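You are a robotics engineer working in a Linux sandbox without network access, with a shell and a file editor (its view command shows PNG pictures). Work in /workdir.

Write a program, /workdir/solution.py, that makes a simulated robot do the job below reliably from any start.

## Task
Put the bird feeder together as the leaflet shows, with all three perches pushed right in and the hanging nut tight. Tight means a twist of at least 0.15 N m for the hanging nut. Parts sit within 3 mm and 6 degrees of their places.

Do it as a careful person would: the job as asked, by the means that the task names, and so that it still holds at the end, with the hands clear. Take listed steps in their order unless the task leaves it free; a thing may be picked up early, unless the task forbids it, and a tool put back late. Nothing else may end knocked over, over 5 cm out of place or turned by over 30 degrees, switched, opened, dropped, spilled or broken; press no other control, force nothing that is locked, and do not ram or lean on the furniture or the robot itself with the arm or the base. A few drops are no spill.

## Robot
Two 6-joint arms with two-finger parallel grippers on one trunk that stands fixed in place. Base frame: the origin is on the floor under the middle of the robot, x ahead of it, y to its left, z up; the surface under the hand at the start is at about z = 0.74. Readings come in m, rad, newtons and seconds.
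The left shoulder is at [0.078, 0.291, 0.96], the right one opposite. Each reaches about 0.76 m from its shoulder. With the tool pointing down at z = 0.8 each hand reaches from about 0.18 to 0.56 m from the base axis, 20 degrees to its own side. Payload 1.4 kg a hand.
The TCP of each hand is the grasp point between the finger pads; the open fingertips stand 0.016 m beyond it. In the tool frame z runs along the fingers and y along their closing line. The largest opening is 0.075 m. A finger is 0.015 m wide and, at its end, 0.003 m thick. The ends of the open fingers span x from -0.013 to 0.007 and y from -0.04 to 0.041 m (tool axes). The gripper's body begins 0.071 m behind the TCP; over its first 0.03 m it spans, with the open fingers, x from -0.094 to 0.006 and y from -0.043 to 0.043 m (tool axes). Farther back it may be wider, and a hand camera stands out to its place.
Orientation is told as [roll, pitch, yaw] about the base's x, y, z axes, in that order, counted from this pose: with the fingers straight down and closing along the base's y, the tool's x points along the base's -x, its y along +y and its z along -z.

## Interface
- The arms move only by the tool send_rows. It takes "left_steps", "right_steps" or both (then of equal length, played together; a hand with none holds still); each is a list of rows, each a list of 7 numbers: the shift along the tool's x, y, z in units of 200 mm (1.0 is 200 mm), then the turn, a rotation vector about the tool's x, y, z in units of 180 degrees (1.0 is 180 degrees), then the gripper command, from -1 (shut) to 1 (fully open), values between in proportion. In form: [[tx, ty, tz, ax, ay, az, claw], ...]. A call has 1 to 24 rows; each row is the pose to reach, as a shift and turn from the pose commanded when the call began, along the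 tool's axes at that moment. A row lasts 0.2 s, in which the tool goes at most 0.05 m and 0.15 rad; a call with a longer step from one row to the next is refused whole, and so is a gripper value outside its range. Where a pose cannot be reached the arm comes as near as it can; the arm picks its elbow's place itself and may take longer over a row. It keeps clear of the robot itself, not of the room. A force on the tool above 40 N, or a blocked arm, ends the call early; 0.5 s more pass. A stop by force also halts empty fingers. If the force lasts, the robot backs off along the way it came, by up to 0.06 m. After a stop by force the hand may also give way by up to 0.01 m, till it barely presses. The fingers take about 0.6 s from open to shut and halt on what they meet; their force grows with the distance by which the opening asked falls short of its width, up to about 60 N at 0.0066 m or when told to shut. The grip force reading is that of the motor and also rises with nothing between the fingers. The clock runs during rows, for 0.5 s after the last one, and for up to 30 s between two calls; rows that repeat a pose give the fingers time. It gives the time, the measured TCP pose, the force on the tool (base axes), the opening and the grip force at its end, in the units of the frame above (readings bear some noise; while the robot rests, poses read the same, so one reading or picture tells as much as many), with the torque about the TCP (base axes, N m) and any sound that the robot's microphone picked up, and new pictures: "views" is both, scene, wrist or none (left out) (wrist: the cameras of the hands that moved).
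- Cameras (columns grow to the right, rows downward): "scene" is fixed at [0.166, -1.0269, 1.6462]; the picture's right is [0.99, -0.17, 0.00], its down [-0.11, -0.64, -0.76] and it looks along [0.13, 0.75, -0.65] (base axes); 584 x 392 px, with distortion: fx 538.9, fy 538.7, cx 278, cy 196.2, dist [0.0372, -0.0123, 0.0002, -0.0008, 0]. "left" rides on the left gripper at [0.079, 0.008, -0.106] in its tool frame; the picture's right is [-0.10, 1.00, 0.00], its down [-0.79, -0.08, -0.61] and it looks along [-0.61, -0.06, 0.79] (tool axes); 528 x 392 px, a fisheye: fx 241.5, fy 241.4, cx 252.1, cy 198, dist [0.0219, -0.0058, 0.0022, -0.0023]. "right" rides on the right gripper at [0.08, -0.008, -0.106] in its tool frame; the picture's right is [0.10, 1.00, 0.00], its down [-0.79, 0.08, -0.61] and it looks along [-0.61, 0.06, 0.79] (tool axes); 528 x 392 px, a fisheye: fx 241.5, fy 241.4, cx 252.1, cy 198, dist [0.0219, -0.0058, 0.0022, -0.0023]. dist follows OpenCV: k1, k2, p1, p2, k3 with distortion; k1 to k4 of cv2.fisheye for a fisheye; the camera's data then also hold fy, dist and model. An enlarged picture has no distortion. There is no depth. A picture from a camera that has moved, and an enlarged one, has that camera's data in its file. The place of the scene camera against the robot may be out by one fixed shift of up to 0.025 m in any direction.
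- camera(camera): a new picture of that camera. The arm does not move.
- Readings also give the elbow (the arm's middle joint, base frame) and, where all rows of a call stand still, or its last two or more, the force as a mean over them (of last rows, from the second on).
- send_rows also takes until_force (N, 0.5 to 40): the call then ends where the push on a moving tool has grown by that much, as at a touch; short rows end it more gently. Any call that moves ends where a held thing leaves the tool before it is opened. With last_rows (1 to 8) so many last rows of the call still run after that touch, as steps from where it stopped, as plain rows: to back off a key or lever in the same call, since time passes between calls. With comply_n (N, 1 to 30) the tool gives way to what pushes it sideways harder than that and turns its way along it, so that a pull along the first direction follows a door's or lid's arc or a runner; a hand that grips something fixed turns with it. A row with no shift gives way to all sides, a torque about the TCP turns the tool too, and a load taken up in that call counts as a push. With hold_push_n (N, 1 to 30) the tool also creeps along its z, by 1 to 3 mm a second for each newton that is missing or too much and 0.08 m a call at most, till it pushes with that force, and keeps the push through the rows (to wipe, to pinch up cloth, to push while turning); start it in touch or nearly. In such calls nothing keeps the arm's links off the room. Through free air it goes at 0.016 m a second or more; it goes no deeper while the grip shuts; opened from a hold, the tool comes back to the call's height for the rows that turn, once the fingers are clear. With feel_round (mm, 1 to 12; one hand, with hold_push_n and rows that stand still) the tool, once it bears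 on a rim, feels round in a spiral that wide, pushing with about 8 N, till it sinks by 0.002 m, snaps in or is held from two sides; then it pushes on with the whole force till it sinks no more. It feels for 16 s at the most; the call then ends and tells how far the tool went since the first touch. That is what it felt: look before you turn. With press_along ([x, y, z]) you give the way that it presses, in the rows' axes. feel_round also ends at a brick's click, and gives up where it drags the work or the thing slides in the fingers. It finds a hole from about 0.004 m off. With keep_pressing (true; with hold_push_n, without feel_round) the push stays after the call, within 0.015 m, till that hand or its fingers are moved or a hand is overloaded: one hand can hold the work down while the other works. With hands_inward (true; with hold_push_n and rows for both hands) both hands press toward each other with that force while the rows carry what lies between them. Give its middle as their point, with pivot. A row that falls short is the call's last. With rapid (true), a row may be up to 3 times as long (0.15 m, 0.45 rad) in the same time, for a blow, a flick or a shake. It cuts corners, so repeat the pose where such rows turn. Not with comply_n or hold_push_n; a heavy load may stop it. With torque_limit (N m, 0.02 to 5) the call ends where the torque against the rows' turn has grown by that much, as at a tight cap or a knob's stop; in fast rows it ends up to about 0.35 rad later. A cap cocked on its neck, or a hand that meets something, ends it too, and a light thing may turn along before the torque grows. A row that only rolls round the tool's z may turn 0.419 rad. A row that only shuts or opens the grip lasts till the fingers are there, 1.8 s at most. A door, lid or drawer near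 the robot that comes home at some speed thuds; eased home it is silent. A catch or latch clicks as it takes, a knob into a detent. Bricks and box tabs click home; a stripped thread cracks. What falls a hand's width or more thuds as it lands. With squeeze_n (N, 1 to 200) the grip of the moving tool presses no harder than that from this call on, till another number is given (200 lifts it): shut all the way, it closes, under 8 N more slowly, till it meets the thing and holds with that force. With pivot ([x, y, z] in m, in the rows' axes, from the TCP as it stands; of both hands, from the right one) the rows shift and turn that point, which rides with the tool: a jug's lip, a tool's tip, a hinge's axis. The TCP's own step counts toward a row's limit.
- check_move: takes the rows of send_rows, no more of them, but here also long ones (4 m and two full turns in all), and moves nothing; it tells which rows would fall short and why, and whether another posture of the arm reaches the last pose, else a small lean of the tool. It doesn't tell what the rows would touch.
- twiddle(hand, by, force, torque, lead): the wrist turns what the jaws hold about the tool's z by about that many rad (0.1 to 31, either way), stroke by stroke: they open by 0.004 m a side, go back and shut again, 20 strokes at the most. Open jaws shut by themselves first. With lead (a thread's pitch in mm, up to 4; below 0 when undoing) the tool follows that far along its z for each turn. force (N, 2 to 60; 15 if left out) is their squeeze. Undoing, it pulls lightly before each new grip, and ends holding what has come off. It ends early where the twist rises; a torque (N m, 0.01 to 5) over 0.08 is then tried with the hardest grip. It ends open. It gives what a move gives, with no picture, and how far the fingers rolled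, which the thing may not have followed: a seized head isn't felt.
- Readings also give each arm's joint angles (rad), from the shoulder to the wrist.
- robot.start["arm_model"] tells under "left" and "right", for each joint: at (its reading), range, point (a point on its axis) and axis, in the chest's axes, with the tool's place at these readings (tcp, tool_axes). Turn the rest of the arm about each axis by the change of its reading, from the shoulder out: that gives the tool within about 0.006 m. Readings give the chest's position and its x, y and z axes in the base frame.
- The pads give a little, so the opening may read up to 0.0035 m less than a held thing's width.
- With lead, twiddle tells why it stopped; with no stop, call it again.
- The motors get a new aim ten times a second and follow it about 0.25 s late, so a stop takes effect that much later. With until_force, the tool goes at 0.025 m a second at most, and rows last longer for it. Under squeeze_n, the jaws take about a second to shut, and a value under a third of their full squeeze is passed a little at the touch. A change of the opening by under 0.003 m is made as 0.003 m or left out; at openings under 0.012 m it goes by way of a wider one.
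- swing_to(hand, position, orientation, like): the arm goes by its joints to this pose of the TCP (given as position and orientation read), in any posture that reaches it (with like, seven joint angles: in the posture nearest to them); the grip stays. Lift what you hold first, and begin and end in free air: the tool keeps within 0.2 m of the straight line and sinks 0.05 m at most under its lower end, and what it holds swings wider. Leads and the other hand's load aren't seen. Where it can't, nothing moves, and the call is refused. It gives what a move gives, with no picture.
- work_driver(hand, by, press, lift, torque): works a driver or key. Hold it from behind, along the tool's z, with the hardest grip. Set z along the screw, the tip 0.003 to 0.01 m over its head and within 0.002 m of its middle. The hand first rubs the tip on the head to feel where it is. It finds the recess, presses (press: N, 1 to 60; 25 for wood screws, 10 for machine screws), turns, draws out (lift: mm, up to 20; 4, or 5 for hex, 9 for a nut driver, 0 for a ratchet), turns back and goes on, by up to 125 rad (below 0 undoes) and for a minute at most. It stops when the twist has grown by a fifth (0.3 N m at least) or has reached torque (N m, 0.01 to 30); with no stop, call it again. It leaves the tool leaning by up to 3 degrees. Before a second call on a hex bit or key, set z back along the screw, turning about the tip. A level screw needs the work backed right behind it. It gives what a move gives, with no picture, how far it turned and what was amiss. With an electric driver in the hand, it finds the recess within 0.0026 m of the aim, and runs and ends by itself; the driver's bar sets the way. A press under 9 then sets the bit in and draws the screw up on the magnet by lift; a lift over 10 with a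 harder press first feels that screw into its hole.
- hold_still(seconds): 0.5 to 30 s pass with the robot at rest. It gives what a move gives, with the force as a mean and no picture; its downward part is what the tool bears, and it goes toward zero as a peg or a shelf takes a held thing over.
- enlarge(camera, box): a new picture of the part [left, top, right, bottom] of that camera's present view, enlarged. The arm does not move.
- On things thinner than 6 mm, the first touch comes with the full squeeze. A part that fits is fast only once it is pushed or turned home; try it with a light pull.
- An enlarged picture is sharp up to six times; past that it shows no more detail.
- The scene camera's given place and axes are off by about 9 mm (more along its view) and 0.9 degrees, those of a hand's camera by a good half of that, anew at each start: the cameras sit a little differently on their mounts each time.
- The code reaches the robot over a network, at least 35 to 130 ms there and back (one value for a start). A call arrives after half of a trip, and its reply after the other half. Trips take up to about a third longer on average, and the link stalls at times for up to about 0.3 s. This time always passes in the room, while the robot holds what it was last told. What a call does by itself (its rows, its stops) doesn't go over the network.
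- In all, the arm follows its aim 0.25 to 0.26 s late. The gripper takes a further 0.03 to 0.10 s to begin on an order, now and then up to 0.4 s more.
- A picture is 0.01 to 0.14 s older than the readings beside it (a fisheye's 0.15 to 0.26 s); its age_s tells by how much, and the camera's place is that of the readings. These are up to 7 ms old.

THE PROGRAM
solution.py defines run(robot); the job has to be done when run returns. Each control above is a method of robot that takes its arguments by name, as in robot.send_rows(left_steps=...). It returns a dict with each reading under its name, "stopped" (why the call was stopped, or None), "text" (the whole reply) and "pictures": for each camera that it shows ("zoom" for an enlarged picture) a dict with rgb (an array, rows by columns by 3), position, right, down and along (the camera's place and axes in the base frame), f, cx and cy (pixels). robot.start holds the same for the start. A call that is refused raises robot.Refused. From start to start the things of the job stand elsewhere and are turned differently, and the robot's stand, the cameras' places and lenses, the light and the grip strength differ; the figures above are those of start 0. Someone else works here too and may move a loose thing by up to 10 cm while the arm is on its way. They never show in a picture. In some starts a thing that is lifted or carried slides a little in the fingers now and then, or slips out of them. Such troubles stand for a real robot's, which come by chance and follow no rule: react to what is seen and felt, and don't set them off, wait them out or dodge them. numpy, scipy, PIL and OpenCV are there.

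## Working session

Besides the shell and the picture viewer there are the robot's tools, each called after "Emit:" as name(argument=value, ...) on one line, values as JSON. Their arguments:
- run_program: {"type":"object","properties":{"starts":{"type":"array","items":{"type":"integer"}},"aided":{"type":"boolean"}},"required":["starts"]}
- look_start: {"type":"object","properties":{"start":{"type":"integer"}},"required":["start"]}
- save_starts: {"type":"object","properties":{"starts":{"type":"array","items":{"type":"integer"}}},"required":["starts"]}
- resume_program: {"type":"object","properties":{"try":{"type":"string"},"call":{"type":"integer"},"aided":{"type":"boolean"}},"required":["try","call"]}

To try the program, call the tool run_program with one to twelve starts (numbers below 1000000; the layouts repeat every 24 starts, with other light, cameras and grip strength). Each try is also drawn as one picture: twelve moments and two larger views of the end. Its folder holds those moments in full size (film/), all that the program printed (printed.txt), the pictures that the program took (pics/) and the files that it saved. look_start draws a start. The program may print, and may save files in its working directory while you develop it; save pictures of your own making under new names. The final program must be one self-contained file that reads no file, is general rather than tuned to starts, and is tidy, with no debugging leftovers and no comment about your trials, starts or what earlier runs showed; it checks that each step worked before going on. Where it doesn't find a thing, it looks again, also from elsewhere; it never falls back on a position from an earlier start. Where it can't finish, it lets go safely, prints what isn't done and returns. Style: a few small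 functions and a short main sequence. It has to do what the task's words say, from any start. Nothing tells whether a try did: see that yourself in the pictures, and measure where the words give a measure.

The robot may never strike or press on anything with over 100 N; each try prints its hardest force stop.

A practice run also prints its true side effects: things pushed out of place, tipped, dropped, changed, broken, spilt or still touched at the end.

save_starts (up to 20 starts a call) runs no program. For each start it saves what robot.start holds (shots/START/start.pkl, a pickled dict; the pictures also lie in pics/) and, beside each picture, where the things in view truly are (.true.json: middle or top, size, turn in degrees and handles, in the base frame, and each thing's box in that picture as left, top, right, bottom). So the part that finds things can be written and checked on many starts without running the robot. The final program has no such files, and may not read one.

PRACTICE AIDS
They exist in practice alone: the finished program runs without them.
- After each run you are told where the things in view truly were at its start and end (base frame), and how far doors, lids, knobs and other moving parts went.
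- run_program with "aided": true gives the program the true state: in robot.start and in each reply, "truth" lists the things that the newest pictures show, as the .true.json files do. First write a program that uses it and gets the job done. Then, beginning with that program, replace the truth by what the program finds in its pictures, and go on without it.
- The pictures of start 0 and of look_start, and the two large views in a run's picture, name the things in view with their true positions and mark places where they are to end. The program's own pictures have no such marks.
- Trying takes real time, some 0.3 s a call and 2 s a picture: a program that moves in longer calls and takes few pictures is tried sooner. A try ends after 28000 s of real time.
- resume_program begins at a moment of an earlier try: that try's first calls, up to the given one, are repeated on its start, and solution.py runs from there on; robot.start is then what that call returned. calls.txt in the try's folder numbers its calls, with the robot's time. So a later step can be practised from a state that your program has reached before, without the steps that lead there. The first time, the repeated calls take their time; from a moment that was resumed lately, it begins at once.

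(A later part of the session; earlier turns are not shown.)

```bash
cd /workdir && cat src/b_belief.py
```

```text
# ---------------------------------------------------------------- what is believed

class Body:
    """Something with a pose, kept in its parent's frame, and with six errors in the filter."""
    size = 6

    def __init__(self, belief, parent=None, local=SAME):
        self.belief, self.parent, self.local = belief, parent, local
        self.errors = belief.add(self)

    @property
    def pose(self):
        return self.local if self.parent is None else self.parent.pose @ self.local

    def jacobian(self):
        """The twist of this body for each error in the filter."""
        result = np.zeros((6, len(self.belief.cov)))
        result[:, self.errors] = np.eye(6)
        if self.parent is None:
            return result
        offset = self.pose[:3, 3] - self.parent.pose[:3, 3]
        return both(self.parent.pose) @ result + lever(offset) @ self.parent.jacobian()

    def seen_from(self, other):
        return self.jacobian() - lever(self.pose[:3, 3] - other.pose[:3, 3]) @ other.jacobian()

    def correct(self, change):
        self.local = nudge(self.local, change)

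    def place(self, parent, local, doubt):
        """Forgets what was known, and takes this pose with this covariance."""
        self.parent, self.local = parent, local
        self.belief.cov[self.errors] = self.belief.cov[:, self.errors] = 0
        self.loosen(doubt)

    def loosen(self, doubt):
        self.belief.cov[self.errors, self.errors] += doubt

    def attach(self, parent):
        """Lets the body ride on another, or on nothing, from now on, from where it is."""
        change = np.eye(len(self.belief.cov))
        change[self.errors] = both(parent.pose).T @ self.seen_from(parent) if parent else self.jacobian()
        self.belief.cov = change @ self.belief.cov @ change.T
        self.parent, self.local = parent, inv(parent.pose) @ self.pose if parent else self.pose


class Belief:
    """An extended Kalman filter over the errors of all bodies."""

    def __init__(self):
        self.bodies, self.cov = [], np.zeros((0, 0))

    def add(self, body):
        self.bodies.append(body)
        self.cov = np.pad(self.cov, (0, body.size))
        return slice(len(self.cov) - body.size, len(self.cov))

    def update(self, jacobian, doubt, twist, information):
        """Takes in a twist that was fitted under the prior `doubt`, with the information that the fit added."""
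        cross = self.cov @ jacobian.T
        change = cross @ solve(doubt, twist)
        self.cov = self.cov - cross @ solve(np.eye(6) + information @ doubt, information) @ cross.T
        self.cov = (self.cov + self.cov.T) / 2 + np.diag((0.05 * change) ** 2)
        for body in self.bodies:
            body.correct(change[body.errors])


class Part(Body):
    def __init__(self, belief, kind, parent=None, local=SAME):
        super().__init__(belief, parent, local)
        self.kind, self.known = kind, False

    @property
    def middle(self):
        return apply(self.pose, self.kind.middle)

    def rest(self, x, y, yaw, off):
        """Takes the part to rest on the board about here."""
        lean = 0.05 if self.kind.rest is SAME else 3
        height = {PERCH: 4, NUT: 1}.get(self.kind, 0.1)
        self.place(None, frame((x, y, BOARD), Z * yaw) @ self.kind.rest,
                   spread(off, off, height, lean, lean, 10 if self.kind.period else 0.1))
        self.known = True

    def rest_again(self, off):
        """Takes the part to rest on the board below where it was last believed."""
        upright = self.pose @ inv(self.kind.rest)
        self.rest(*upright[:2, 3], np.arctan2(upright[1, 0], upright[0, 0]), off)

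    def rides_on(self, body):
        return self is body or self.parent is body or isinstance(self.parent, Part) and self.parent.rides_on(body)


def turned(axis, start, end):
    return np.arctan2(np.cross(start, end) @ axis, (start * end).sum(-1) - (start @ axis) * (end @ axis))


class Linkage:
    """The six joints of an arm as the robot itself reckons them."""

    def __init__(self, start, side):
        model, real = start["arm_model"][side], [0, 1, 3, 4, 5, 6]
        chest, origin = array(start["chest axes"]), array(start["chest position"])
        self.zero, self.limits = array(model["at"])[real], array(model["range"])[real]
        self.points, self.axes = array(model["point"])[real] @ chest + origin, unit(array(model["axis"])[real] @ chest)
        self.tool = frame(array(model["tcp"]) @ chest + origin,
                          Rotation.from_matrix((array(model["tool_axes"]) @ chest).T).as_rotvec())
        to_wrist = np.linalg.lstsq(np.c_[self.axes[4], -self.axes[5]], self.points[5] - self.points[4], rcond=None)[0]
        self.wrist = self.points[4] + to_wrist[0] * self.axes[4]
        self.ahead = np.cross(self.axes[1], Z)

    def links(self, joints):
        """How far each link has moved from where it was at the zero readings."""
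        moves = frame(self.points, self.axes * (joints - self.zero)[..., None]) @ frame(-self.points)
        for k in range(1, 6):
            moves[..., k, :, :] = moves[..., k - 1, :, :] @ moves[..., k, :, :]
        return moves

    def forward(self, joints):
        return self.links(joints)[..., 5, :, :] @ self.tool

    def inverse(self, pose):
        """The joint angles, elbow up, for a pose of the tool; not a number where it is too far."""
        move, across = pose @ inv(self.tool), self.axes[1]
        wrist = move[..., :3, :3] @ self.wrist + move[..., :3, 3]
        swing = turned(Z, self.ahead, wrist - self.points[0])
        rest = rot(np.multiply.outer(-swing, Z)) @ move[..., :3, :3]
        pointing = rest @ self.axes[5]
        pitch = turned(across, np.cross(across, self.axes[5]), np.cross(across, pointing))
        rest = rot(np.multiply.outer(-pitch, across)) @ rest
        bend = turned(self.axes[4], self.axes[5], rest @ self.axes[5])
        rest = rot(np.multiply.outer(-bend, self.axes[4])) @ rest
        roll = turned(self.axes[5], across, rest @ across)
        shoulder, elbow, knuckle, hand = (complex((p - self.points[0]) @ self.ahead, p[2])
                                          for p in (*self.points[1:4], self.wrist))
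        goal = norm((wrist - self.points[0])[..., :2]) + 1j * wrist[..., 2] - (hand - knuckle) * np.exp(-1j * pitch)
        a, b, c = abs(elbow - shoulder), abs(knuckle - elbow), abs(goal - shoulder)
        with np.errstate(invalid="ignore"):
            upper = (goal - shoulder) / c * a * np.exp(1j * np.arccos((a * a + c * c - b * b) / (2 * a * c)))
            lift = -np.angle(upper / (elbow - shoulder))
            fold = -np.angle((goal - shoulder - upper) / (knuckle - elbow)) - lift
            joints = self.zero + np.stack([swing * self.axes[0, 2], lift, fold, pitch - lift - fold, bend, roll], -1)
            return self.limits.mean(1) + wrap(joints - self.limits.mean(1))

    def screws(self, joints, point):
        """The twist at this point of the tool for a turn of each joint."""
        moves = self.links(joints)
        axes = (moves[..., :3, :3] @ self.axes[..., None])[..., 0]
        through = (moves[..., :3, :3] @ self.points[..., None])[..., 0] + moves[..., :3, 3]
        point = moves[..., 5, :3, :3] @ apply(self.tool, point) + moves[..., 5, :3, 3]
        return np.concatenate([np.cross(axes, point[..., None, :] - through), axes], -1)


class Hand(Body):
    """Where a hand truly is. Its errors: shift of the base, joint offsets, sag, and play that changes with moves."""
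    size = 21
    OFFSETS, SAG, PLAY = slice(3, 9), slice(9, 15), slice(15, 21)
    PLAY_SIZE = array([0.08, 0.08, 0.08, 0.15, 0.15, 0.2]) * DEG
    WEIGHT_AT = array([-0.044, 0, -0.11])

    def __init__(self, belief, start, side):
        super().__init__(belief)
        self.side, self.linkage = side, Linkage(start, side)
        self.joints, self.gap = self.linkage.zero, OPEN
        self.values = np.zeros(self.size)
        self.values[self.SAG] = array([0, 0, 0, 3.5, 4, 0]) * DEG
        self.loosen(np.diag(np.r_[0.01, 0.008, 0.008, array([0.7, 0.7, 0.7, 3.5, 1.2, 3, 0, 2, 2, 2, 2, 1]) * DEG,
                                  self.PLAY_SIZE] ** 2))
        self.camera, self.tips = Body(belief), Part(belief, TIPS, self)
        self.lens = Picture(start["pictures"][side])
        self.mount = inv(tool_pose(start, side)) @ self.lens.read_pose
        self.camera.place(self, self.mount, both(self.mount) @ spread(3, 3, 5, 0.5, 0.5, 0.5) @ both(self.mount).T)

    def load(self, joints):
        return -self.linkage.screws(joints, self.WEIGHT_AT)[..., 2]

    def bias(self, joints):
        return self.values[self.OFFSETS] + self.values[self.PLAY] + self.values[self.SAG] * self.load(joints)

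    def pose_at(self, joints):
        return frame(self.values[:3]) @ self.linkage.forward(joints + self.bias(joints))

    def joints_for(self, pose):
        """The readings at which the hand truly is at this pose."""
        true = self.linkage.inverse(frame(-self.values[:3]) @ pose)
        return true - self.bias(np.nan_to_num(true) - self.values[self.OFFSETS])

    @property
    def pose(self):
        return self.local

    def jacobian(self):
        screws = self.linkage.screws(self.joints + self.bias(self.joints), np.zeros(3)).T
        result = np.zeros((6, len(self.belief.cov)))
        result[:, self.errors] = np.c_[np.eye(6)[:, :3], screws, screws * self.load(self.joints), screws]
        return result

    def correct(self, change):
        self.values = self.values + change
        self.local = self.pose_at(self.joints)

    def read(self, pose):
        """Takes a new reading of the tool's pose; the play is forgotten as far as the arm has moved."""
        joints = self.linkage.inverse(pose)
        if np.isfinite(joints).all():
            play = np.arange(len(self.belief.cov))[self.errors][self.PLAY]
            kept = np.exp(-abs(joints - self.joints).max() / 0.3)
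            self.belief.cov[play] *= kept
            self.belief.cov[:, play] *= kept
            self.belief.cov[play, play] += (1 - kept ** 2) * self.PLAY_SIZE ** 2
            self.values[self.PLAY] *= kept
            self.joints = joints
        self.local = self.pose_at(self.joints)

    def solids(self):
        return [(FINGERS[s], self.pose @ shift(Y, s * self.gap / 2)) for s in (1, -1)] + [(PALM, self.pose)]


def tool_pose(readings, side):
    turn = Rotation.from_euler("xyz", readings[side + "_orientation"]).as_rotvec()
    return frame(readings[side + "_position"], turn) @ FINGERS_DOWN
```

```bash
cd /workdir && cat src/c_vision.py
```

```text
# ---------------------------------------------------------------- seeing

class Picture:
    """A picture with its lens, and the camera's pose as the robot reads it."""

    def __init__(self, data):
        self.rgb, self.bend = data["rgb"], data["dist"] if data.get("model") == "fisheye" else None
        self.focal, self.centre = array([data["f"], data.get("fy", data["f"])]), array([data["cx"], data["cy"]]) - 0.5
        self.size = array(self.rgb.shape[1::-1])
        axes = Rotation.from_matrix(array([data["right"], data["down"], data["along"]]).T)
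        self.read_pose = frame(data["position"], axes.as_rotvec())

    def pixels(self, points):
        """Where points in the camera's frame show."""
        if self.bend is None:
            return points[..., :2] / np.maximum(points[..., 2:], 1e-4) * self.focal + self.centre
        angle = np.arctan2(norm(points[..., :2]), points[..., 2])[..., None]
        return unit(points[..., :2]) * angle * np.polyval([*self.bend[::-1], 1], angle ** 2) * self.focal + self.centre

    def shows(self, points):
        pixels = self.pixels(points)
        return ((pixels > 3) & (pixels < self.size - 4)).all(-1) & (unit(points)[..., 2] > 0.45)


def sample(image, pixels):
    return cv2.remap(image, pixels.astype(np.float32), None, cv2.INTER_LINEAR, borderMode=cv2.BORDER_REPLICATE)


def features(rgb):
    """Log brightness and two log colour ratios."""
    r, g, b = cv2.split(np.log(cv2.GaussianBlur(rgb.astype(np.float32), (0, 0), 0.8) + 12))
    return np.dstack([(r + g + b) / 3, 2.5 * (g - r), r + g - 2 * b])


class Crop:
    """The surroundings of a part in a picture, as a camera turned toward the part would see them."""

    def __init__(self, picture, kind, pose, margin):
        sight = apply(pose, kind.middle)
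        self.turn = Rotation.align_vectors(Z, unit(sight))[0].as_matrix()
        reach = min(kind.radius / norm(sight), 0.9)
        native = picture.focal[0] / unit(sight)[2]
        self.focal = min(native, (80 if kind.clear else 200) / reach)
        self.size, self.half = reach * self.focal, int(min((reach + margin / norm(sight)) * self.focal, 320))
        rows, columns = np.mgrid[-self.half:self.half + 1, -self.half:self.half + 1] / self.focal
        smooth = cv2.GaussianBlur(picture.rgb.astype(np.float32), (0, 0), 0.4 * native / self.focal - 0.2)
        self.rgb = sample(smooth, picture.pixels(np.dstack([columns, rows, 1 + 0 * rows]) @ self.turn))
        self.picture, self.features = picture, features(self.rgb)

    def pixels(self, points):
        points = points @ self.turn.T
        return points[..., :2] / np.maximum(points[..., 2:], 1e-4) * self.focal + self.half

    def shows(self, points):
        return self.picture.shows(points) & (abs(self.pixels(points) - self.half) < self.half - 2).all(-1)

    def rates(self, pose, points):
        """How the pixels of a part's points move with each twist of the part."""
        points = apply(pose, points)
        rates = np.stack([self.pixels(points + axis * 1e-6) - self.pixels(points) for axis in (X, Y, Z)], -1) / 1e-6
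        return np.concatenate([rates, np.cross((points - pose[:3, 3])[:, None], rates)], -1)

    def slopes(self, colour, scale):
        """Per pixel of the shrunk crop: the direction of any edge, and the way in which this colour fades."""
        small = cv2.resize(self.features, None, fx=scale, fy=scale, interpolation=cv2.INTER_AREA)
        gx, gy = (cv2.Sobel(small, -1, *order, scale=1 / 8) for order in ((1, 0), (0, 1)))
        floor = 0.01 + 0.025 * norm(colour)
        power = (gx ** 2 + gy ** 2).sum(-1) + floor ** 2
        cx, cy = gx @ unit(colour), gy @ unit(colour)
        fade = np.sqrt(cx ** 2 + cy ** 2 + (2 * floor) ** 2)
        maps = [(gx ** 2 - gy ** 2).sum(-1) / power, 2 * (gx * gy).sum(-1) / power, -cx / fade, -cy / fade]
        return cv2.GaussianBlur(np.dstack(maps).astype(np.float32), (0, 0), 0.8)


class Edges:
    """The edges of a part that a crop should show, in the part's frame. Poses are in the camera's frame."""

    def __init__(self, crop, kind, pose, blockers, spacing):
        eye = inv(pose)[:3, 3]
        step = max(norm(eye - kind.middle) / crop.focal * spacing, 0.6 * MM)
        points, tangents, outward, sharp = map(np.concatenate, zip(*[s.edges(eye, step) for s in kind.solids]))
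        open_view = kind.clear | (first_hit(kind.solids, SAME, eye, points + outward * 0.12 * MM - eye) > 0.9995)
        points, tangents, sharp = points[open_view], tangents[open_view], sharp[open_view]
        sideways = unit(np.cross(points - eye, tangents))
        free = [np.isinf(first_hit(kind.solids, SAME, eye, points + s * sideways * 0.35 * MM - eye)) for s in (1, -1)]
        side = free[0].astype(int) - free[1]
        keep = (sharp & kind.colour.any() | (side != 0)) & (points[:, 2] > kind.cut)
        keep &= norm(np.cross(unit(points - eye), tangents)) > 0.15
        rays, whole = apply(pose, points), max(keep.sum(), 1)
        keep &= crop.shows(rays)
        for solids, at in blockers:
            keep &= first_hit(solids, at, np.zeros(3), rays) > 1
        self.crop, self.enough = crop, keep.sum() > max(15, 0.12 * whole)
        self.points, self.outline = points[keep], (side[keep] != 0) & kind.colour.any()
        self.tangents = tangents[keep] * np.where(side[keep] < 0, -1, 1)[:, None]

    def project(self, pose):
        """The edges' pixels, and their normals in the crop, outward on the outline."""
        pixels = self.crop.pixels(apply(pose, self.points))
        ahead = unit(self.crop.pixels(apply(pose, self.points + self.tangents * 1e-4)) - pixels)
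        return pixels, ahead[:, ::-1] * [-1, 1]

    def template(self, pose):
        """The edges' pixels, and the weights with which a crop's slopes there add up to a score."""
        pixels, normals = self.project(pose)
        nx, ny = normals.T
        weights = np.c_[nx * nx - ny * ny, 2 * nx * ny, normals * self.outline[:, None]]
        return pixels, (weights / (len(pixels) + self.outline.sum() + 10)).astype(np.float32)

    def match(self, pose, reach, colour):
        """The likeliest step in the crop across each edge: its pixel, the normal, and a weight."""
        pixels, normals = self.project(pose)
        offsets = np.arange(-reach - 2, reach + 2.1, 0.5)
        line = pixels[:, None] + normals[:, None] * offsets[:, None]
        profile = sum(sample(self.crop.features, line + normals[:, None, ::-1] * [k, -k]) for k in (-1.5, 0, 1.5)) / 3
        slope, offsets = (profile[:, 4:] - profile[:, :-4]) / 2, offsets[3:-3]
        fading = -slope @ unit(colour)
        tinted = np.hypot(slope[..., 0] / 2, np.where(fading > 0, fading, fading / 2)) * np.where(fading > 0, 1, 0.6)
        strength = np.where(self.outline[:, None], tinted, norm(slope))
        before, here, after = strength[:, :-2], strength[:, 1:-1], strength[:, 2:]
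        score = ((here > before) & (here >= after)) * here / (here + 0.06) * np.exp(-(offsets / reach) ** 2)
        best = np.arange(len(pixels)), score.argmax(1)
        before, here, after = before[best], here[best], after[best]
        found = offsets[best[1]] + np.clip((after - before) / (4 * here - 2 * (before + after) + 1e-9), -1, 1) / 2
        faint = np.clip(0.05 * norm(colour), 0.01, 0.02)
        return pixels + normals * found[:, None], normals, (score[best] > 0) * here ** 2 / (here ** 2 + faint ** 2)


def scan(crop, kind, poses, doubt, blockers):
    """Slides the edges of each pose over the crop; gives the index of the best, it shifted, and the doubt left."""
    rates, scale = crop.rates(poses[0], kind.middle[None])[0], min(1, 45 / crop.size)
    scatter = rates @ doubt @ rates.T + np.eye(2) * (2 / scale) ** 2
    gain = doubt @ rates.T @ inv(scatter)
    reach = int(min(3 * np.sqrt(scatter.trace()) * scale, 70))
    maps = np.pad(crop.slopes(kind.colour, scale), ((reach, reach + 1), (reach, reach + 1), (0, 0)))
    moves = np.dstack(np.meshgrid(*[np.arange(-reach, reach + 1) / scale] * 2))
    scores = np.tile(-0.004 * (moves @ inv(scatter) * moves).sum(-1), (len(poses), 1, 1))
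    for pose, score in zip(poses, scores):
        for pixel, weights in zip(*Edges(crop, kind, pose, blockers, 3 / scale).template(pose)):
            u, v = ((pixel + 0.5) * scale).astype(int)
            score += maps[v:v + 2 * reach + 1, u:u + 2 * reach + 1] @ weights
    best, v, u = np.unravel_index(scores.argmax(), scores.shape)
    return best, nudge(poses[best], gain @ moves[v, u]), doubt - gain @ rates @ doubt


def sift(crop, kind, pose, doubt, blockers):
    """Tries many poses round this one, keeps to the best of them, and narrows down."""
    dice = np.random.default_rng(0)
    for size in (40, 70, 120):
        scale = min(1, size / crop.size)
        maps, edges = crop.slopes(kind.colour, scale), Edges(crop, kind, pose, blockers, 3 / scale)
        for _ in range(3 * edges.enough):
            twists = dice.multivariate_normal(np.zeros(6), doubt, 250, check_valid="ignore", method="eigh")
            pixels = crop.pixels(apply(nudge(pose, twists), edges.points))
            scores = (sample(maps, (pixels + 0.5) * scale - 0.5) * edges.template(pose)[1]).sum((1, 2))
            elite = twists[np.argsort(-scores)[:20]]
            pose, doubt = nudge(pose, elite.mean(0)), np.cov(elite.T) + 0.2 * doubt
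    return pose


def fit(crop, kind, pose, prior, doubt, blockers):
    """Pulls a pose onto the crop's edges; gives it, the information gained, and the share of edges that agree."""
    trust = inv(doubt)
    for reach in (5, 4, 3, 2):
        edges = Edges(crop, kind, pose, blockers, 5)
        if not edges.enough:
            return pose, 0 * trust, 0.0
        found, normals, weights = edges.match(pose, reach, kind.colour)
        for width in np.maximum(reach * array([0.4, 0.25, 0.2, 0.2]), 0.5):
            misses = ((crop.pixels(apply(pose, edges.points)) - found) * normals).sum(1)
            rates = (crop.rates(pose, edges.points) * normals[..., None]).sum(1)
            pull = rates.T * 0.1 * weights / (width ** 2 + misses ** 2)
            pose = nudge(pose, -solve(pull @ rates + trust, pull @ misses + trust @ twist_between(prior, pose)))
    return pose, pull @ rates, np.average((abs(misses) < 1.2) * weights, weights=0.3 + edges.outline)


GRID = np.dstack(np.meshgrid(np.arange(0.16, 0.78, 0.0025), np.arange(-0.6, 0.6, 0.0025), indexing="ij"))


def from_above(picture, camera, height, blockers):
    """The colour at each place of the grid at this height, the board's grey taken off; 9 where it doesn't show."""
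    points = apply(inv(camera), np.dstack([GRID, np.full(GRID.shape[:2], BOARD + height)]))
    coarse = points[1::3, 1::3]
    hidden = np.any([first_hit(*blocker, np.zeros(3), coarse.reshape(-1, 3)) < 2 for blocker in blockers], 0)
    hidden = cv2.dilate(hidden.reshape(coarse.shape[:2]).astype(np.uint8), np.ones((2, 2)))
    shown = picture.shows(points) & (cv2.resize(hidden, GRID.shape[1::-1]) == 0)
    colour = sample(features(picture.rgb), picture.pixels(points))[..., 1:]
    greyish = shown & (norm(colour) < 0.35) & (abs(GRID - (0.42, 0)) < (0.16, 0.4)).all(-1)
    return np.where(shown[..., None], colour - (np.median(colour[greyish], 0) if greyish.any() else 0), 9)


def colour_spots(colour, kind):
    """For each place of the grid, how much it looks like this part with grey board round it."""
    tint, strength = kind.colour[1:], norm(kind.colour[1:])
    share = colour @ tint / strength ** 2
    astray = colour @ (tint[::-1] * [1, -1]) / strength / (0.04 + 0.08 * strength)
    alike = np.exp(-(np.log(np.maximum(share, 1e-3)) / 0.5) ** 2 / 2 - astray ** 2 / 2).astype(np.float32)
    grey = ((norm(colour) < min(0.25, 0.6 * strength)) + 0.5 * (colour[..., 0] == 9)).astype(np.float32)
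    inner = min(kind.bulk[0][1], 0.045) / 0.0025
    outer = (kind.bulk[0][1] if kind is DISH else kind.radius) / 0.0025 + 3
    distance = np.hypot(*np.mgrid[-40:41, -40:41])
    ring = ((distance > outer) & (distance < outer + 4)).astype(np.float32)
    length = 2.5 if kind is PERCH else 1
    body = cv2.GaussianBlur(alike, (0, 0), 0.6 * inner * length)
    return body * length ** 0.7 * cv2.filter2D(grey, -1, ring / ring.sum()) ** (1 if kind is DISH else 2)
```

```bash
cd /workdir && cat src/d_arm.py
```

```text
# ---------------------------------------------------------------- moving

JOINT_CHOICES = np.arange(1, 64)[:, None] >> np.arange(6) & 1


class Arm(Hand):
    """Drives one arm. `aim` is where its motors are told to be; they stick within `friction` of it."""

    def __init__(self, bench, side):
        super().__init__(bench.belief, bench.robot.start, side)
        self.bench, self.claw, self.force = bench, 1.0, np.zeros(3)
        self.read(tool_pose(bench.robot.start, side))
        self.aim, self.friction = self.joints, array([3, 8, 5.5, 6, 6.5, 6]) / 1000

    @property
    def other(self):
        return next(arm for arm in self.bench.arms if arm is not self)

    @property
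    def held(self):
        return [part for part in self.bench.parts if part.known and part.rides_on(self)]

    def rows(self, aims):
        steps = twist_between(SAME, inv(self.linkage.forward(self.aim)) @ self.linkage.forward(array(aims)))
        return np.c_[steps[:, :3] / 0.2, steps[:, 3:] / pi, np.full(len(steps), self.claw)].tolist()

    def follow(self, path, pace=1.0, **options):
        """Follows a dense path of joint angles at a share of the top speed, aiming ahead by each joint's friction."""
        if not np.isfinite(path).all():
            raise Trouble("the %s arm cannot reach" % self.side)
        steps = twist_between(*(self.linkage.forward(p) for p in (path[:-1], path[1:])))
        effort = np.max([norm(steps[:, :3]) / 0.04, norm(steps[:, 3:]) / 0.12, abs(np.diff(path, axis=0)).max(1) / 0.17], 0)
        clock = np.r_[0, np.cumsum(effort / pace + 1e-9)]
        count = int(clock[-1]) + 1
        ticks = np.r_[0.4, np.arange(1, count), count - 0.4, count] if count > 1 else np.ones(1)
        marks = np.stack([np.interp(np.r_[0, ticks] / count * clock[-1], clock, joint) for joint in path.T], 1)
        lead, aims = self.aim - self.joints, []
        for before, joints in zip(marks, marks[1:]):
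            lead = np.where(abs(joints - before) > 0.0007, np.sign(joints - before) * self.friction, lead)
            aims.append(joints + lead)
        aims += aims[-1:] * (3 if count > 3 else 1)
        for first in range(0, len(aims), 22):
            if stopped := self.bench.send({self: aims[first:first + 22]}, first + 22 < len(aims), **options):
                return stopped
        return None

    def line(self, goal):
        """The joint angles along the straight way to this pose."""
        path = self.joints_for(nudge(self.pose, np.linspace(0, 1, 25)[:, None] * twist_between(self.pose, goal)))
        return np.vstack([self.joints, path[1:]])

    def glide(self, goal, pace=0.4, **options):
        return self.follow(self.line(goal), pace, **options)

    def settle(self, goal, within=MM, point=np.zeros(3), axis=Z):
        """Glides to a pose, and trims until this point of the tool is close to its place, above all across the axis.
        As each joint that moves lands a little off, it moves only those that are worth it."""
        weights = np.diag([1, 1, 1, 0.04, 0.04, 0.04]) - np.pad(0.55 * np.outer(axis, axis), (0, 3))
        for attempt in range(8):
            miss = weights @ twist_between(self.pose @ frame(point), goal @ frame(point))
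            if norm(miss) < within * (1 + 0.06 * attempt):
                return
            rates = weights @ self.linkage.screws(self.joints, point).T * JOINT_CHOICES[:, None]
            turns = np.linalg.pinv(rates) @ miss
            costs = norm((rates @ turns[..., None])[..., 0] - miss) ** 2 + (rates ** 2).sum((1, 2)) * 0.003 ** 2
            start, lead = self.joints, self.aim - self.joints
            path = self.line(goal) if norm(miss) > 4 * MM else array([start, start + turns[costs.argmin()]])
            if stopped := self.follow(path, 0.4):
                raise Trouble("the %s arm was stopped: %s" % (self.side, stopped))
            way = np.sign(path[-1] - start) * (abs(path[-1] - start) > 0.0007)
            short = np.clip((path[-1] - self.joints) * way, -0.01, 0.01) * (way * lead < 0)
            self.friction = np.clip(self.friction + 0.1 * short, 0.001, 0.016)

    def grip(self, gap, squeeze=30):
        """Opens the fingers to this gap, or shuts them with this force."""
        self.claw = float(np.clip(2 * gap / OPEN - 1, -1, 1))
        self.bench.send({self: [self.aim] * (3 if gap else 6)}, loaded=True, squeeze_n=squeeze)

    def balls(self, joints, gaps):
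        """Spheres round hand and arm, some room to spare included: their centres for each posture, and radii."""
        links = frame(self.values[:3]) @ self.linkage.links(joints + self.bias(joints))
        finger = np.vstack([FINGER_BALLS + [0, gap / 2, 0, 0] for gap in gaps])
        hand = np.vstack([finger, finger * [1, -1, 1, 1], PALM_BALLS + [0, 0, 0, 0.002]])
        points, outward = self.linkage.points, self.linkage.axes[4]
        centres = [apply(links[:, 5] @ self.linkage.tool, hand[:, :3]),
                   apply(links[:, 3], array([self.linkage.wrist + 0.068 * outward, points[3] + 0.045 * outward])),
                   apply(links[:, 2], np.linspace(points[2], points[3], 5)),
                   apply(links[:, 1], np.linspace(points[1], points[2], 4)[1:3])]
        return np.concatenate(centres, 1), np.r_[hand[:, 3], np.full(9, 0.052)]

    def clearance(self, joints, gaps=None, part=None):
        """For each posture, the least room round this arm with what it holds, or with these gaps at this part."""
        centres, radii = self.balls(joints, gaps or [self.gap])
        if self.held and part is None:
            skin = apply(inv(self.pose), np.vstack([apply(held.pose, held.kind.skin) for held in self.held]))
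            centres = np.concatenate([centres, apply(self.pose_at(joints), skin)], 1)
            radii = np.r_[radii, np.zeros(len(skin))]
        return (self.room(centres, self.held + [part]) - radii).min(1)

    def room(self, points, ignored):
        """How far points are from the other arm and from all else but these parts."""
        theirs, sizes = self.other.balls(self.other.joints[None], [self.other.gap])
        apart = (cdist(points.reshape(-1, 3), theirs[0]) - sizes).min(1).reshape(points.shape[:-1])
        return np.minimum(self.bench.distance(points, ignored), apart)

    def leeway(self, joints):
        """How far each posture is from the joints' limits and from a stretched elbow."""
        low, high = self.linkage.limits.T
        return np.nan_to_num(np.minimum(np.minimum(joints - low, high - joints).min(-1), 0.43 * joints[..., 2] ** 2), nan=-1)

    def withdraw(self, length=0.045):
        """Takes the open hand away: straight up, or back along the fingers, or as near to that as it reaches."""
        back, home = -self.pose[:3, 2], unit((self.linkage.points[0] - self.pose[:3, 3]) * [1, 1, 0])
        paths = array([self.line(shift(unit(way), length) @ self.pose) for way in (Z, back, Z + back, 3 * Z + home, Z + home)])
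        paths = paths[self.leeway(paths).min(1) > 0]
        if not len(paths):
            raise Trouble("the %s arm cannot withdraw" % self.side)
        self.follow(max(paths, key=lambda path: np.minimum(self.clearance(path[::3]), 0.004).sum()), 0.4)

    def rate(self, poses, gaps, part):
        """Marks from 0 to 1 for each row of stations: 0 if one is out of reach or touches something."""
        joints = self.joints_for(poses.reshape(-1, 4, 4)).reshape(poses.shape[:-2] + (6,))
        marks = np.clip((self.leeway(joints).min(-1) - 0.04) / 0.3, 0, 1) ** 0.5
        marks *= abs(np.diff(np.nan_to_num(joints), axis=-2)).max((-1, -2), initial=0) < 1
        for station in range(poses.shape[-3])[::-1]:
            alive = marks > 0
            if alive.any():
                room = self.clearance(joints[alive, station], gaps, part)
                marks[alive] *= np.clip((room - 0.002) / 0.01, 0, 1) ** 0.4
        return marks

    def route(self, goal, room=0.02):
        """A dense path to these joint angles that keeps this room, or as much as its ends allow."""
        ends, dice = array([self.joints, goal]), np.random.default_rng(0)
        tips, tight = self.pose_at(ends), self.clearance(ends) - 0.002

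        def is_free(path):
            away = cdist(self.pose_at(path)[:, :3, 3], tips[:, :3, 3])
            return self.clearance(path) >= np.minimum((tight + 0.15 * away).min(1), room)

        def between(a, b):
            return np.linspace(a, b, int(abs(a - b).max() / 0.025) + 2)

        straight = self.line(tips[1])
        if self.held and self.leeway(straight).min() > 0.03 and abs(np.diff(straight, axis=0)).max() < 0.3:
            if is_free(straight).all():
                return straight
        if is_free(between(*ends)).all():
            return between(*ends)
        raised = [self.joints_for(chain(shift(Z, np.linspace(0.03, 0.24, 8)), tip)) for tip in tips]
        mixed = ends[0] + dice.uniform(0, 1, (300, 6)) * (ends[1] - ends[0]) + dice.normal(0, 0.3, (300, 6))
        nodes = np.vstack([*raised, mixed])
        nodes = nodes[self.leeway(nodes) > 0.04]
        nodes = np.vstack([ends, nodes[is_free(nodes)][:90]])
        cost, proven = cdist(nodes, nodes) + 0.2, set()
        for _ in range(400):
            before, way = dijkstra(cost, indices=0, return_predecessors=True)[1], [1]
            while before[way[0]] >= 0:
                way.insert(0, before[way[0]])
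            if len(way) == 1:
                break
            for a, b in set(zip(way, way[1:])) - proven:
                if not is_free(between(nodes[a], nodes[b])).all():
                    cost[a, b] = cost[b, a] = 0
                    break
                proven.add((a, b))
            else:
                return np.vstack([between(nodes[a], nodes[b]) for a, b in zip(way, way[1:])])
        raise Trouble("no free way for the %s arm" % self.side)

    def travel(self, goal):
        """Goes to a pose through free air."""
        joints = self.joints_for(goal)
        if self.leeway(joints) < 0:
            raise Trouble("the %s arm cannot reach" % self.side)
        if stopped := self.follow(self.route(joints), 0.7 if self.held else 1):
            raise Trouble("the %s arm was stopped: %s" % (self.side, stopped))


class Bench:
    """The robot, its arms, the parts, and the room round them."""
    PLATFORM = array([(-0.2, -0.44, 0.80), (0.168, 0.44, 0.862)])
    SIDES = 0.56

    def __init__(self, robot):
        self.robot, self.belief = robot, Belief()
        self.parts = [Part(self.belief, kind) for kind in (DISH, ROOF, COLLAR, CONE, TUBE, PERCH, PERCH, PERCH, NUT)]
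        self.dish, self.roof, self.collar, self.cone, self.tube, *self.perches, self.nut = self.parts
        self.rod = Part(self.belief, ROD, self.dish, shift(Z, ROD_TOP))
        self.arms = self.left, self.right = Arm(self, "left"), Arm(self, "right")
        self.board, self.cradles = array([(0.17, -0.5), (0.7, 0.5)]), []
        self.floor = BOARD + 0.09                          # until the parts are found, all stay above the tallest

    def send(self, aims, loaded=False, **options):
        """Plays each arm's joint aims as rows; gives why they were stopped, if they were. Under load the lead is kept."""
        try:
            reply = self.robot.send_rows(**{arm.side + "_steps": arm.rows(aims[arm]) for arm in aims}, **options)
        except self.robot.Refused as why:
            raise Trouble("a move was refused: %s" % why)
        for arm in self.arms:
            arm.read(tool_pose(reply, arm.side))
            arm.gap, arm.force = reply[arm.side + "_finger_gap"], array(reply[arm.side + "_force"])
        for arm in aims:
            lead = (aims[arm][-1] - arm.joints) * (not reply["stopped"])
            arm.aim = arm.joints + (lead if loaded else np.clip(lead, -arm.friction, arm.friction))
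        return reply["stopped"]

    def distance(self, points, ignored=(), room=True):
        """How far points are from the parts and cradles, and from the board, platform, leaflet and side tables."""
        cylinders = [(part.pose @ pose, *sizes) for part in self.parts if part.known and part not in ignored
                     for pose, *sizes in part.kind.bulk] + self.cradles
        x, y, z = np.moveaxis(points, -1, 0)
        least = np.full(z.shape, np.inf)
        if room:
            leaflet = np.maximum((self.board[1, 0] if self.floor == BOARD else 0.5) + 0.3 * (z - BOARD) - x, z - 1.02)
            platform = norm(np.maximum(np.maximum(self.PLATFORM[0] - points, points - self.PLATFORM[1]), 0))
            least = np.min([z - self.floor + 0.003, leaflet + 0.01, platform, np.maximum(self.SIDES - abs(y), z - 0.98)], 0)
        for pose, radius, low, high in cylinders:
            u, v, w = np.moveaxis(apply(inv(pose), points), -1, 0)
            out, beyond = np.sqrt(u * u + v * v) - radius, np.maximum(low - w, w - high)
            corner = np.sqrt(out * out + beyond * beyond)
            least = np.minimum(least, np.where((out > 0) & (beyond > 0), corner, np.maximum(out, beyond)))
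        return least
```

```bash
cd /workdir && cat src/e_look.py
```

```text
# ---------------------------------------------------------------- finding the parts

AGREE = 0.55


def margin(arm, part):
    """How far from its believed place a part may show to this camera."""
    jacobian = part.seen_from(arm.camera)[:3]
    return 0.006 + 2.5 * np.sqrt(np.linalg.eigvalsh(jacobian @ arm.belief.cov @ jacobian.T).max())


def photograph(arm, part=None):
    """A picture from the hand's camera, enlarged on where the part may be; None if that is out of view."""
    if part is None:
        data = arm.bench.robot.camera(camera=arm.side)["pictures"][arm.side]
    else:
        points = apply(inv(arm.camera.pose) @ part.pose, part.kind.skin)
        usable = arm.lens.shows(points) & (unit(points)[:, 2] > 0.55)
        if usable.mean() < 0.4:
            return None
        pixels = arm.lens.pixels(points[usable])
        border = (margin(arm, part) / norm(points[usable]) * arm.lens.focal[0])[:, None]
        low, high = (pixels - border).min(0), (pixels + border).max(0)
        half = np.clip((high - low).max() / 2, 44, 150)
        middle = np.clip((low + high) / 2, half, arm.lens.size - half - 1)
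        corners = np.r_[middle - half, middle + half].astype(int).tolist()
        data = arm.bench.robot.enlarge(camera=arm.side, box=corners)["pictures"]["zoom"]
    picture = Picture(data)
    arm.read(picture.read_pose @ inv(arm.mount))
    return picture


def blockers(arm, part=None):
    """The solids that may hide the part from this camera, with their poses in the camera's frame."""
    found = [solid for hand in arm.bench.arms if part is not hand.tips for solid in hand.solids()]
    found.append(([Hull(box(*arm.bench.PLATFORM.T / MM))], SAME))
    eye = arm.camera.pose[:3, 3]
    for other in arm.bench.parts:
        if other.known and other is not (part.parent if part is arm.bench.rod else part) and not other.kind.clear:
            if part is None or norm(np.cross(other.middle - eye, unit(part.middle - eye))) < (
                    other.kind.radius + 1.5 * part.kind.radius):
                found.append((other.kind.solids, other.pose))
    return [(solids, inv(arm.camera.pose) @ pose) for solids, pose in found]


def measure(arm, part, picture, yaws=(0,)):
    """Finds the part in the picture near where it is believed, at one of these turns, and updates the belief."""
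    camera, kind, hiding = arm.camera.pose, part.kind, blockers(arm, part)
    crop = Crop(picture, kind, inv(camera) @ part.pose, margin(arm, part))

    def expected():
        rows, sight = both(camera).T @ part.seen_from(arm.camera), apply(inv(camera), part.middle)
        to_origin = lever((inv(camera) @ part.pose)[:3, 3] - sight)
        noise = to_origin @ np.diag(np.repeat([0.12 * MM, 0.15 * MM / kind.radius], 3) ** 2) @ to_origin.T
        noise[:3, :3] += np.outer(sight, sight) * 0.004 ** 2
        return rows, rows @ arm.belief.cov @ rows.T + noise

    if len(yaws) > 1:
        turns = frame(part.middle, np.multiply.outer(yaws, Z)) @ frame(-part.middle) @ part.pose
        part.local = turns[scan(crop, kind, inv(camera) @ turns, expected()[1], hiding)[0]]
    prior, (jacobian, doubt) = inv(camera) @ part.pose, expected()
    _, pose, left_open = scan(crop, kind, prior[None], doubt, hiding)
    pose, information, agreement = fit(crop, kind, sift(crop, kind, pose, left_open, hiding), prior, doubt, hiding)
    twist = twist_between(prior, pose)
    seen = agreement > AGREE and twist @ solve(doubt, twist) < 40
    if seen:
        arm.belief.update(jacobian, doubt, twist, information)
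    return seen


def look(arm, part):
    """Looks at a part; if it isn't as believed, allows that it was pushed or has slid. Tells whether it was seen."""
    picture = photograph(arm, part)
    if picture is None:
        return False
    if measure(arm, part, picture):
        return True
    if part not in arm.bench.parts:
        return False
    before = arm.belief.cov.copy()
    part.loosen(spread(6, 6, 0, 0, 0, 8 if part.kind.period else 0) if part.parent is None else spread(4, 4, 4, 6, 6, 6))
    if measure(arm, part, photograph(arm, part) or picture):
        return True
    arm.belief.cov = before
    return False


def search(arm, wanted, picture):
    """Looks over the board from where the hand is for those of these parts whose place isn't known."""
    bench = arm.bench
    for part in wanted:
        if part.known:
            continue
        kind = part.kind
        height = 0.015 if kind is DISH else apply(kind.rest, kind.middle)[2]
        spots = colour_spots(from_above(picture, arm.camera.pose, height, blockers(arm)), kind)
        places = np.dstack([GRID, np.full(spots.shape, BOARD + 0.015)])
        spots[bench.distance(places, room=False) < 0.006] = 0
        spots[(abs(GRID - bench.board.mean(0)) > np.ptp(bench.board, axis=0) / 2 + 0.03).any(-1)] = 0
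        for _ in range(2):
            if spots.max() < 0.12:
                break
            place = GRID.reshape(-1, 2)[spots.argmax()]
            spots[norm(GRID - place) < max(0.03, 0.7 * kind.radius)] = 0
            part.rest(*place, 0, 4 + 0.12 * kind.radius / MM)
            aim_along(arm, part)
            close = photograph(arm, part)
            part.known = bool(close) and measure(arm, part, close, np.arange(0, kind.period + 1e-3, 10 * DEG))
            if part.known:
                break


def aim_along(arm, part):
    """Notes that a part's place was read off this camera's picture, so that it shares the camera's errors."""
    change = np.eye(len(arm.belief.cov))
    carried = (lever(part.pose[:3, 3] - arm.camera.pose[:3, 3]) @ arm.camera.jacobian())[:3]
    sight = part.pose[:3, 3] - arm.camera.pose[:3, 3]
    change[part.errors][:2] += (carried - np.outer(sight / sight[2], carried[2]))[:2]
    arm.belief.cov = change @ arm.belief.cov @ change.T


def hand_poses(at, yaws, tilts, rolls=0.0):
    """Poses of the tool at a point; with a positive tilt the camera rises over that point."""
    return chain(frame(at), spin(Z, yaws), FINGERS_DOWN, spin(Y, tilts), spin(X, rolls))


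def lookouts(arm):
    side = 1 if arm.side == "left" else -1
    return [hand_poses((x, side * y, z), side * yaw, tilt)[0] for x, y, z, yaw, tilt in (
        (0.38, 0.22, 1.04, -0.4, -0.35), (0.3, 0.33, 1.0, 0, -0.05), (0.45, 0.33, 1.0, 0, -0.3),
        (0.3, 0.12, 1.0, -0.5, -0.05))]


def park(arm):
    home = lookouts(arm)[1]
    if norm(twist_between(arm.pose, home)[:3]) > 0.04:
        arm.travel(home)


def watch(arm, point, prefer, distances=(0.19, 0.25, 0.32)):
    """Brings the camera to see a point past the fingers, from the free place that gets the best mark for its joint
    angles, the way to the camera and its distance. Tells whether there was such a place."""
    sights = unit(array([(-0.25, 0, 1), (-0.7, 0.65, 0.75), (-0.7, -0.65, 0.75)]))[:3 if arm.gap < 0.02 else 1]
    aimed = frame(-arm.mount[:3, 3] - np.multiply.outer(distances, sights))
    poses = chain(hand_poses(point, angles(18), np.arange(-1.3, 0.61, 0.19), np.arange(-0.9, 1, 0.3)), aimed)
    joints, eyes = arm.joints_for(poses), (poses @ arm.mount)[:, :3, 3] - point
    marks = np.where(arm.leeway(joints) > 0.06, prefer(np.nan_to_num(joints), unit(eyes), norm(eyes)), -99)
    ranked = np.argsort(-marks)[:min((marks > -99).sum(), 1500)]
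    sight_lines = point + eyes[ranked, None] * np.linspace(0.2, 0.9, 8)[:, None]
    open_view = (arm.room(sight_lines, arm.held + arm.other.held) / norm(sight_lines - point)).min(1, initial=0.25)
    marks = marks[ranked] + 5 * open_view
    ranked = ranked[np.argsort(-marks)[:(open_view > 0).sum()]]
    for batch in np.array_split(ranked, 10):
        free = batch[arm.clearance(joints[batch]) > 0.022] if len(batch) else []
        if len(free):
            arm.travel(poses[free[0]])
            return True
    return False


def watch_across(arm, point, axis, steep):
    """Brings the camera to see a point from close by, across this axis, and about this steeply from above."""
    return watch(arm, point, lambda joints, ways, distances: -abs(ways @ axis) - 0.5 * abs(ways[:, 2] - steep)
                 - 4 * distances - 0.05 * norm(joints - arm.joints))


def watch_near(arm, point, pose):
    """Brings the camera to see a point from a posture close to that for this pose, so that their errors are alike."""
    near = arm.joints_for(pose)
    return watch(arm, point, lambda joints, ways, distances: -norm(joints - near) - 2 * distances)


def calibrate(arm):
    """Looks at the dish from postures far apart, which shows the errors of the arm's joints and camera."""
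    dish, visited = arm.bench.dish, [arm.joints]

    def novelty(joints, ways, distances):
        return cdist(joints, visited).min(1) - 0.25 * norm(joints - arm.joints) - 9 * (ways[:, 2] < 0.6)

    for distance in (0.33, 0.33, 0.3, 0.3, 0.27, 0.27):
        if watch(arm, dish.pose[:3, 3] + 0.02 * Z, novelty, [distance]):
            visited.append(arm.joints)
            look(arm, dish)


def outline_board(bench, greys):
    """Puts the board where these maps from above are grey, with other colours round it."""
    size = (BOARD_SIZE / 0.0025).astype(int)
    kernel = np.pad(np.ones(size), 12, constant_values=-2)
    score = cv2.filter2D(np.sign(np.sum(greys, 0)).astype(np.float32), -1, kernel, borderType=cv2.BORDER_CONSTANT)
    bench.board = GRID.reshape(-1, 2)[score.argmax()] + np.outer((-0.5, 0.5), BOARD_SIZE)


def sweep(bench, wanted):
    """Searches for these parts from one lookout after another."""
    for arm, pose in [(arm, pose) for arm in bench.arms for pose in lookouts(arm)]:
        if not all(part.known for part in wanted):
            park(arm.other)
            arm.travel(pose)
            search(arm, wanted, photograph(arm))
    for part in wanted:
        if not part.known:
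            raise Trouble("cannot find the " + part.kind.name)


def survey(bench):
    """Learns the errors of both arms, and finds the board and all parts."""
    for arm in bench.arms:
        for pose in lookouts(arm)[1::-1]:
            arm.travel(pose)
            if look(arm, arm.tips):
                break
        arm.grip(0)
    sweep(bench, [bench.dish])
    greys = []
    for arm in bench.arms:
        park(arm.other)
        calibrate(arm)
        for pose in lookouts(arm)[:2]:
            arm.travel(pose)
            colour = from_above(photograph(arm), arm.camera.pose, 0, blockers(arm))
            greys.append(np.where(norm(colour) < 0.25, 1.5, -1.0 * (colour[..., 0] < 9)))
    outline_board(bench, greys)
    bench.floor = BOARD
    sweep(bench, bench.parts)
```

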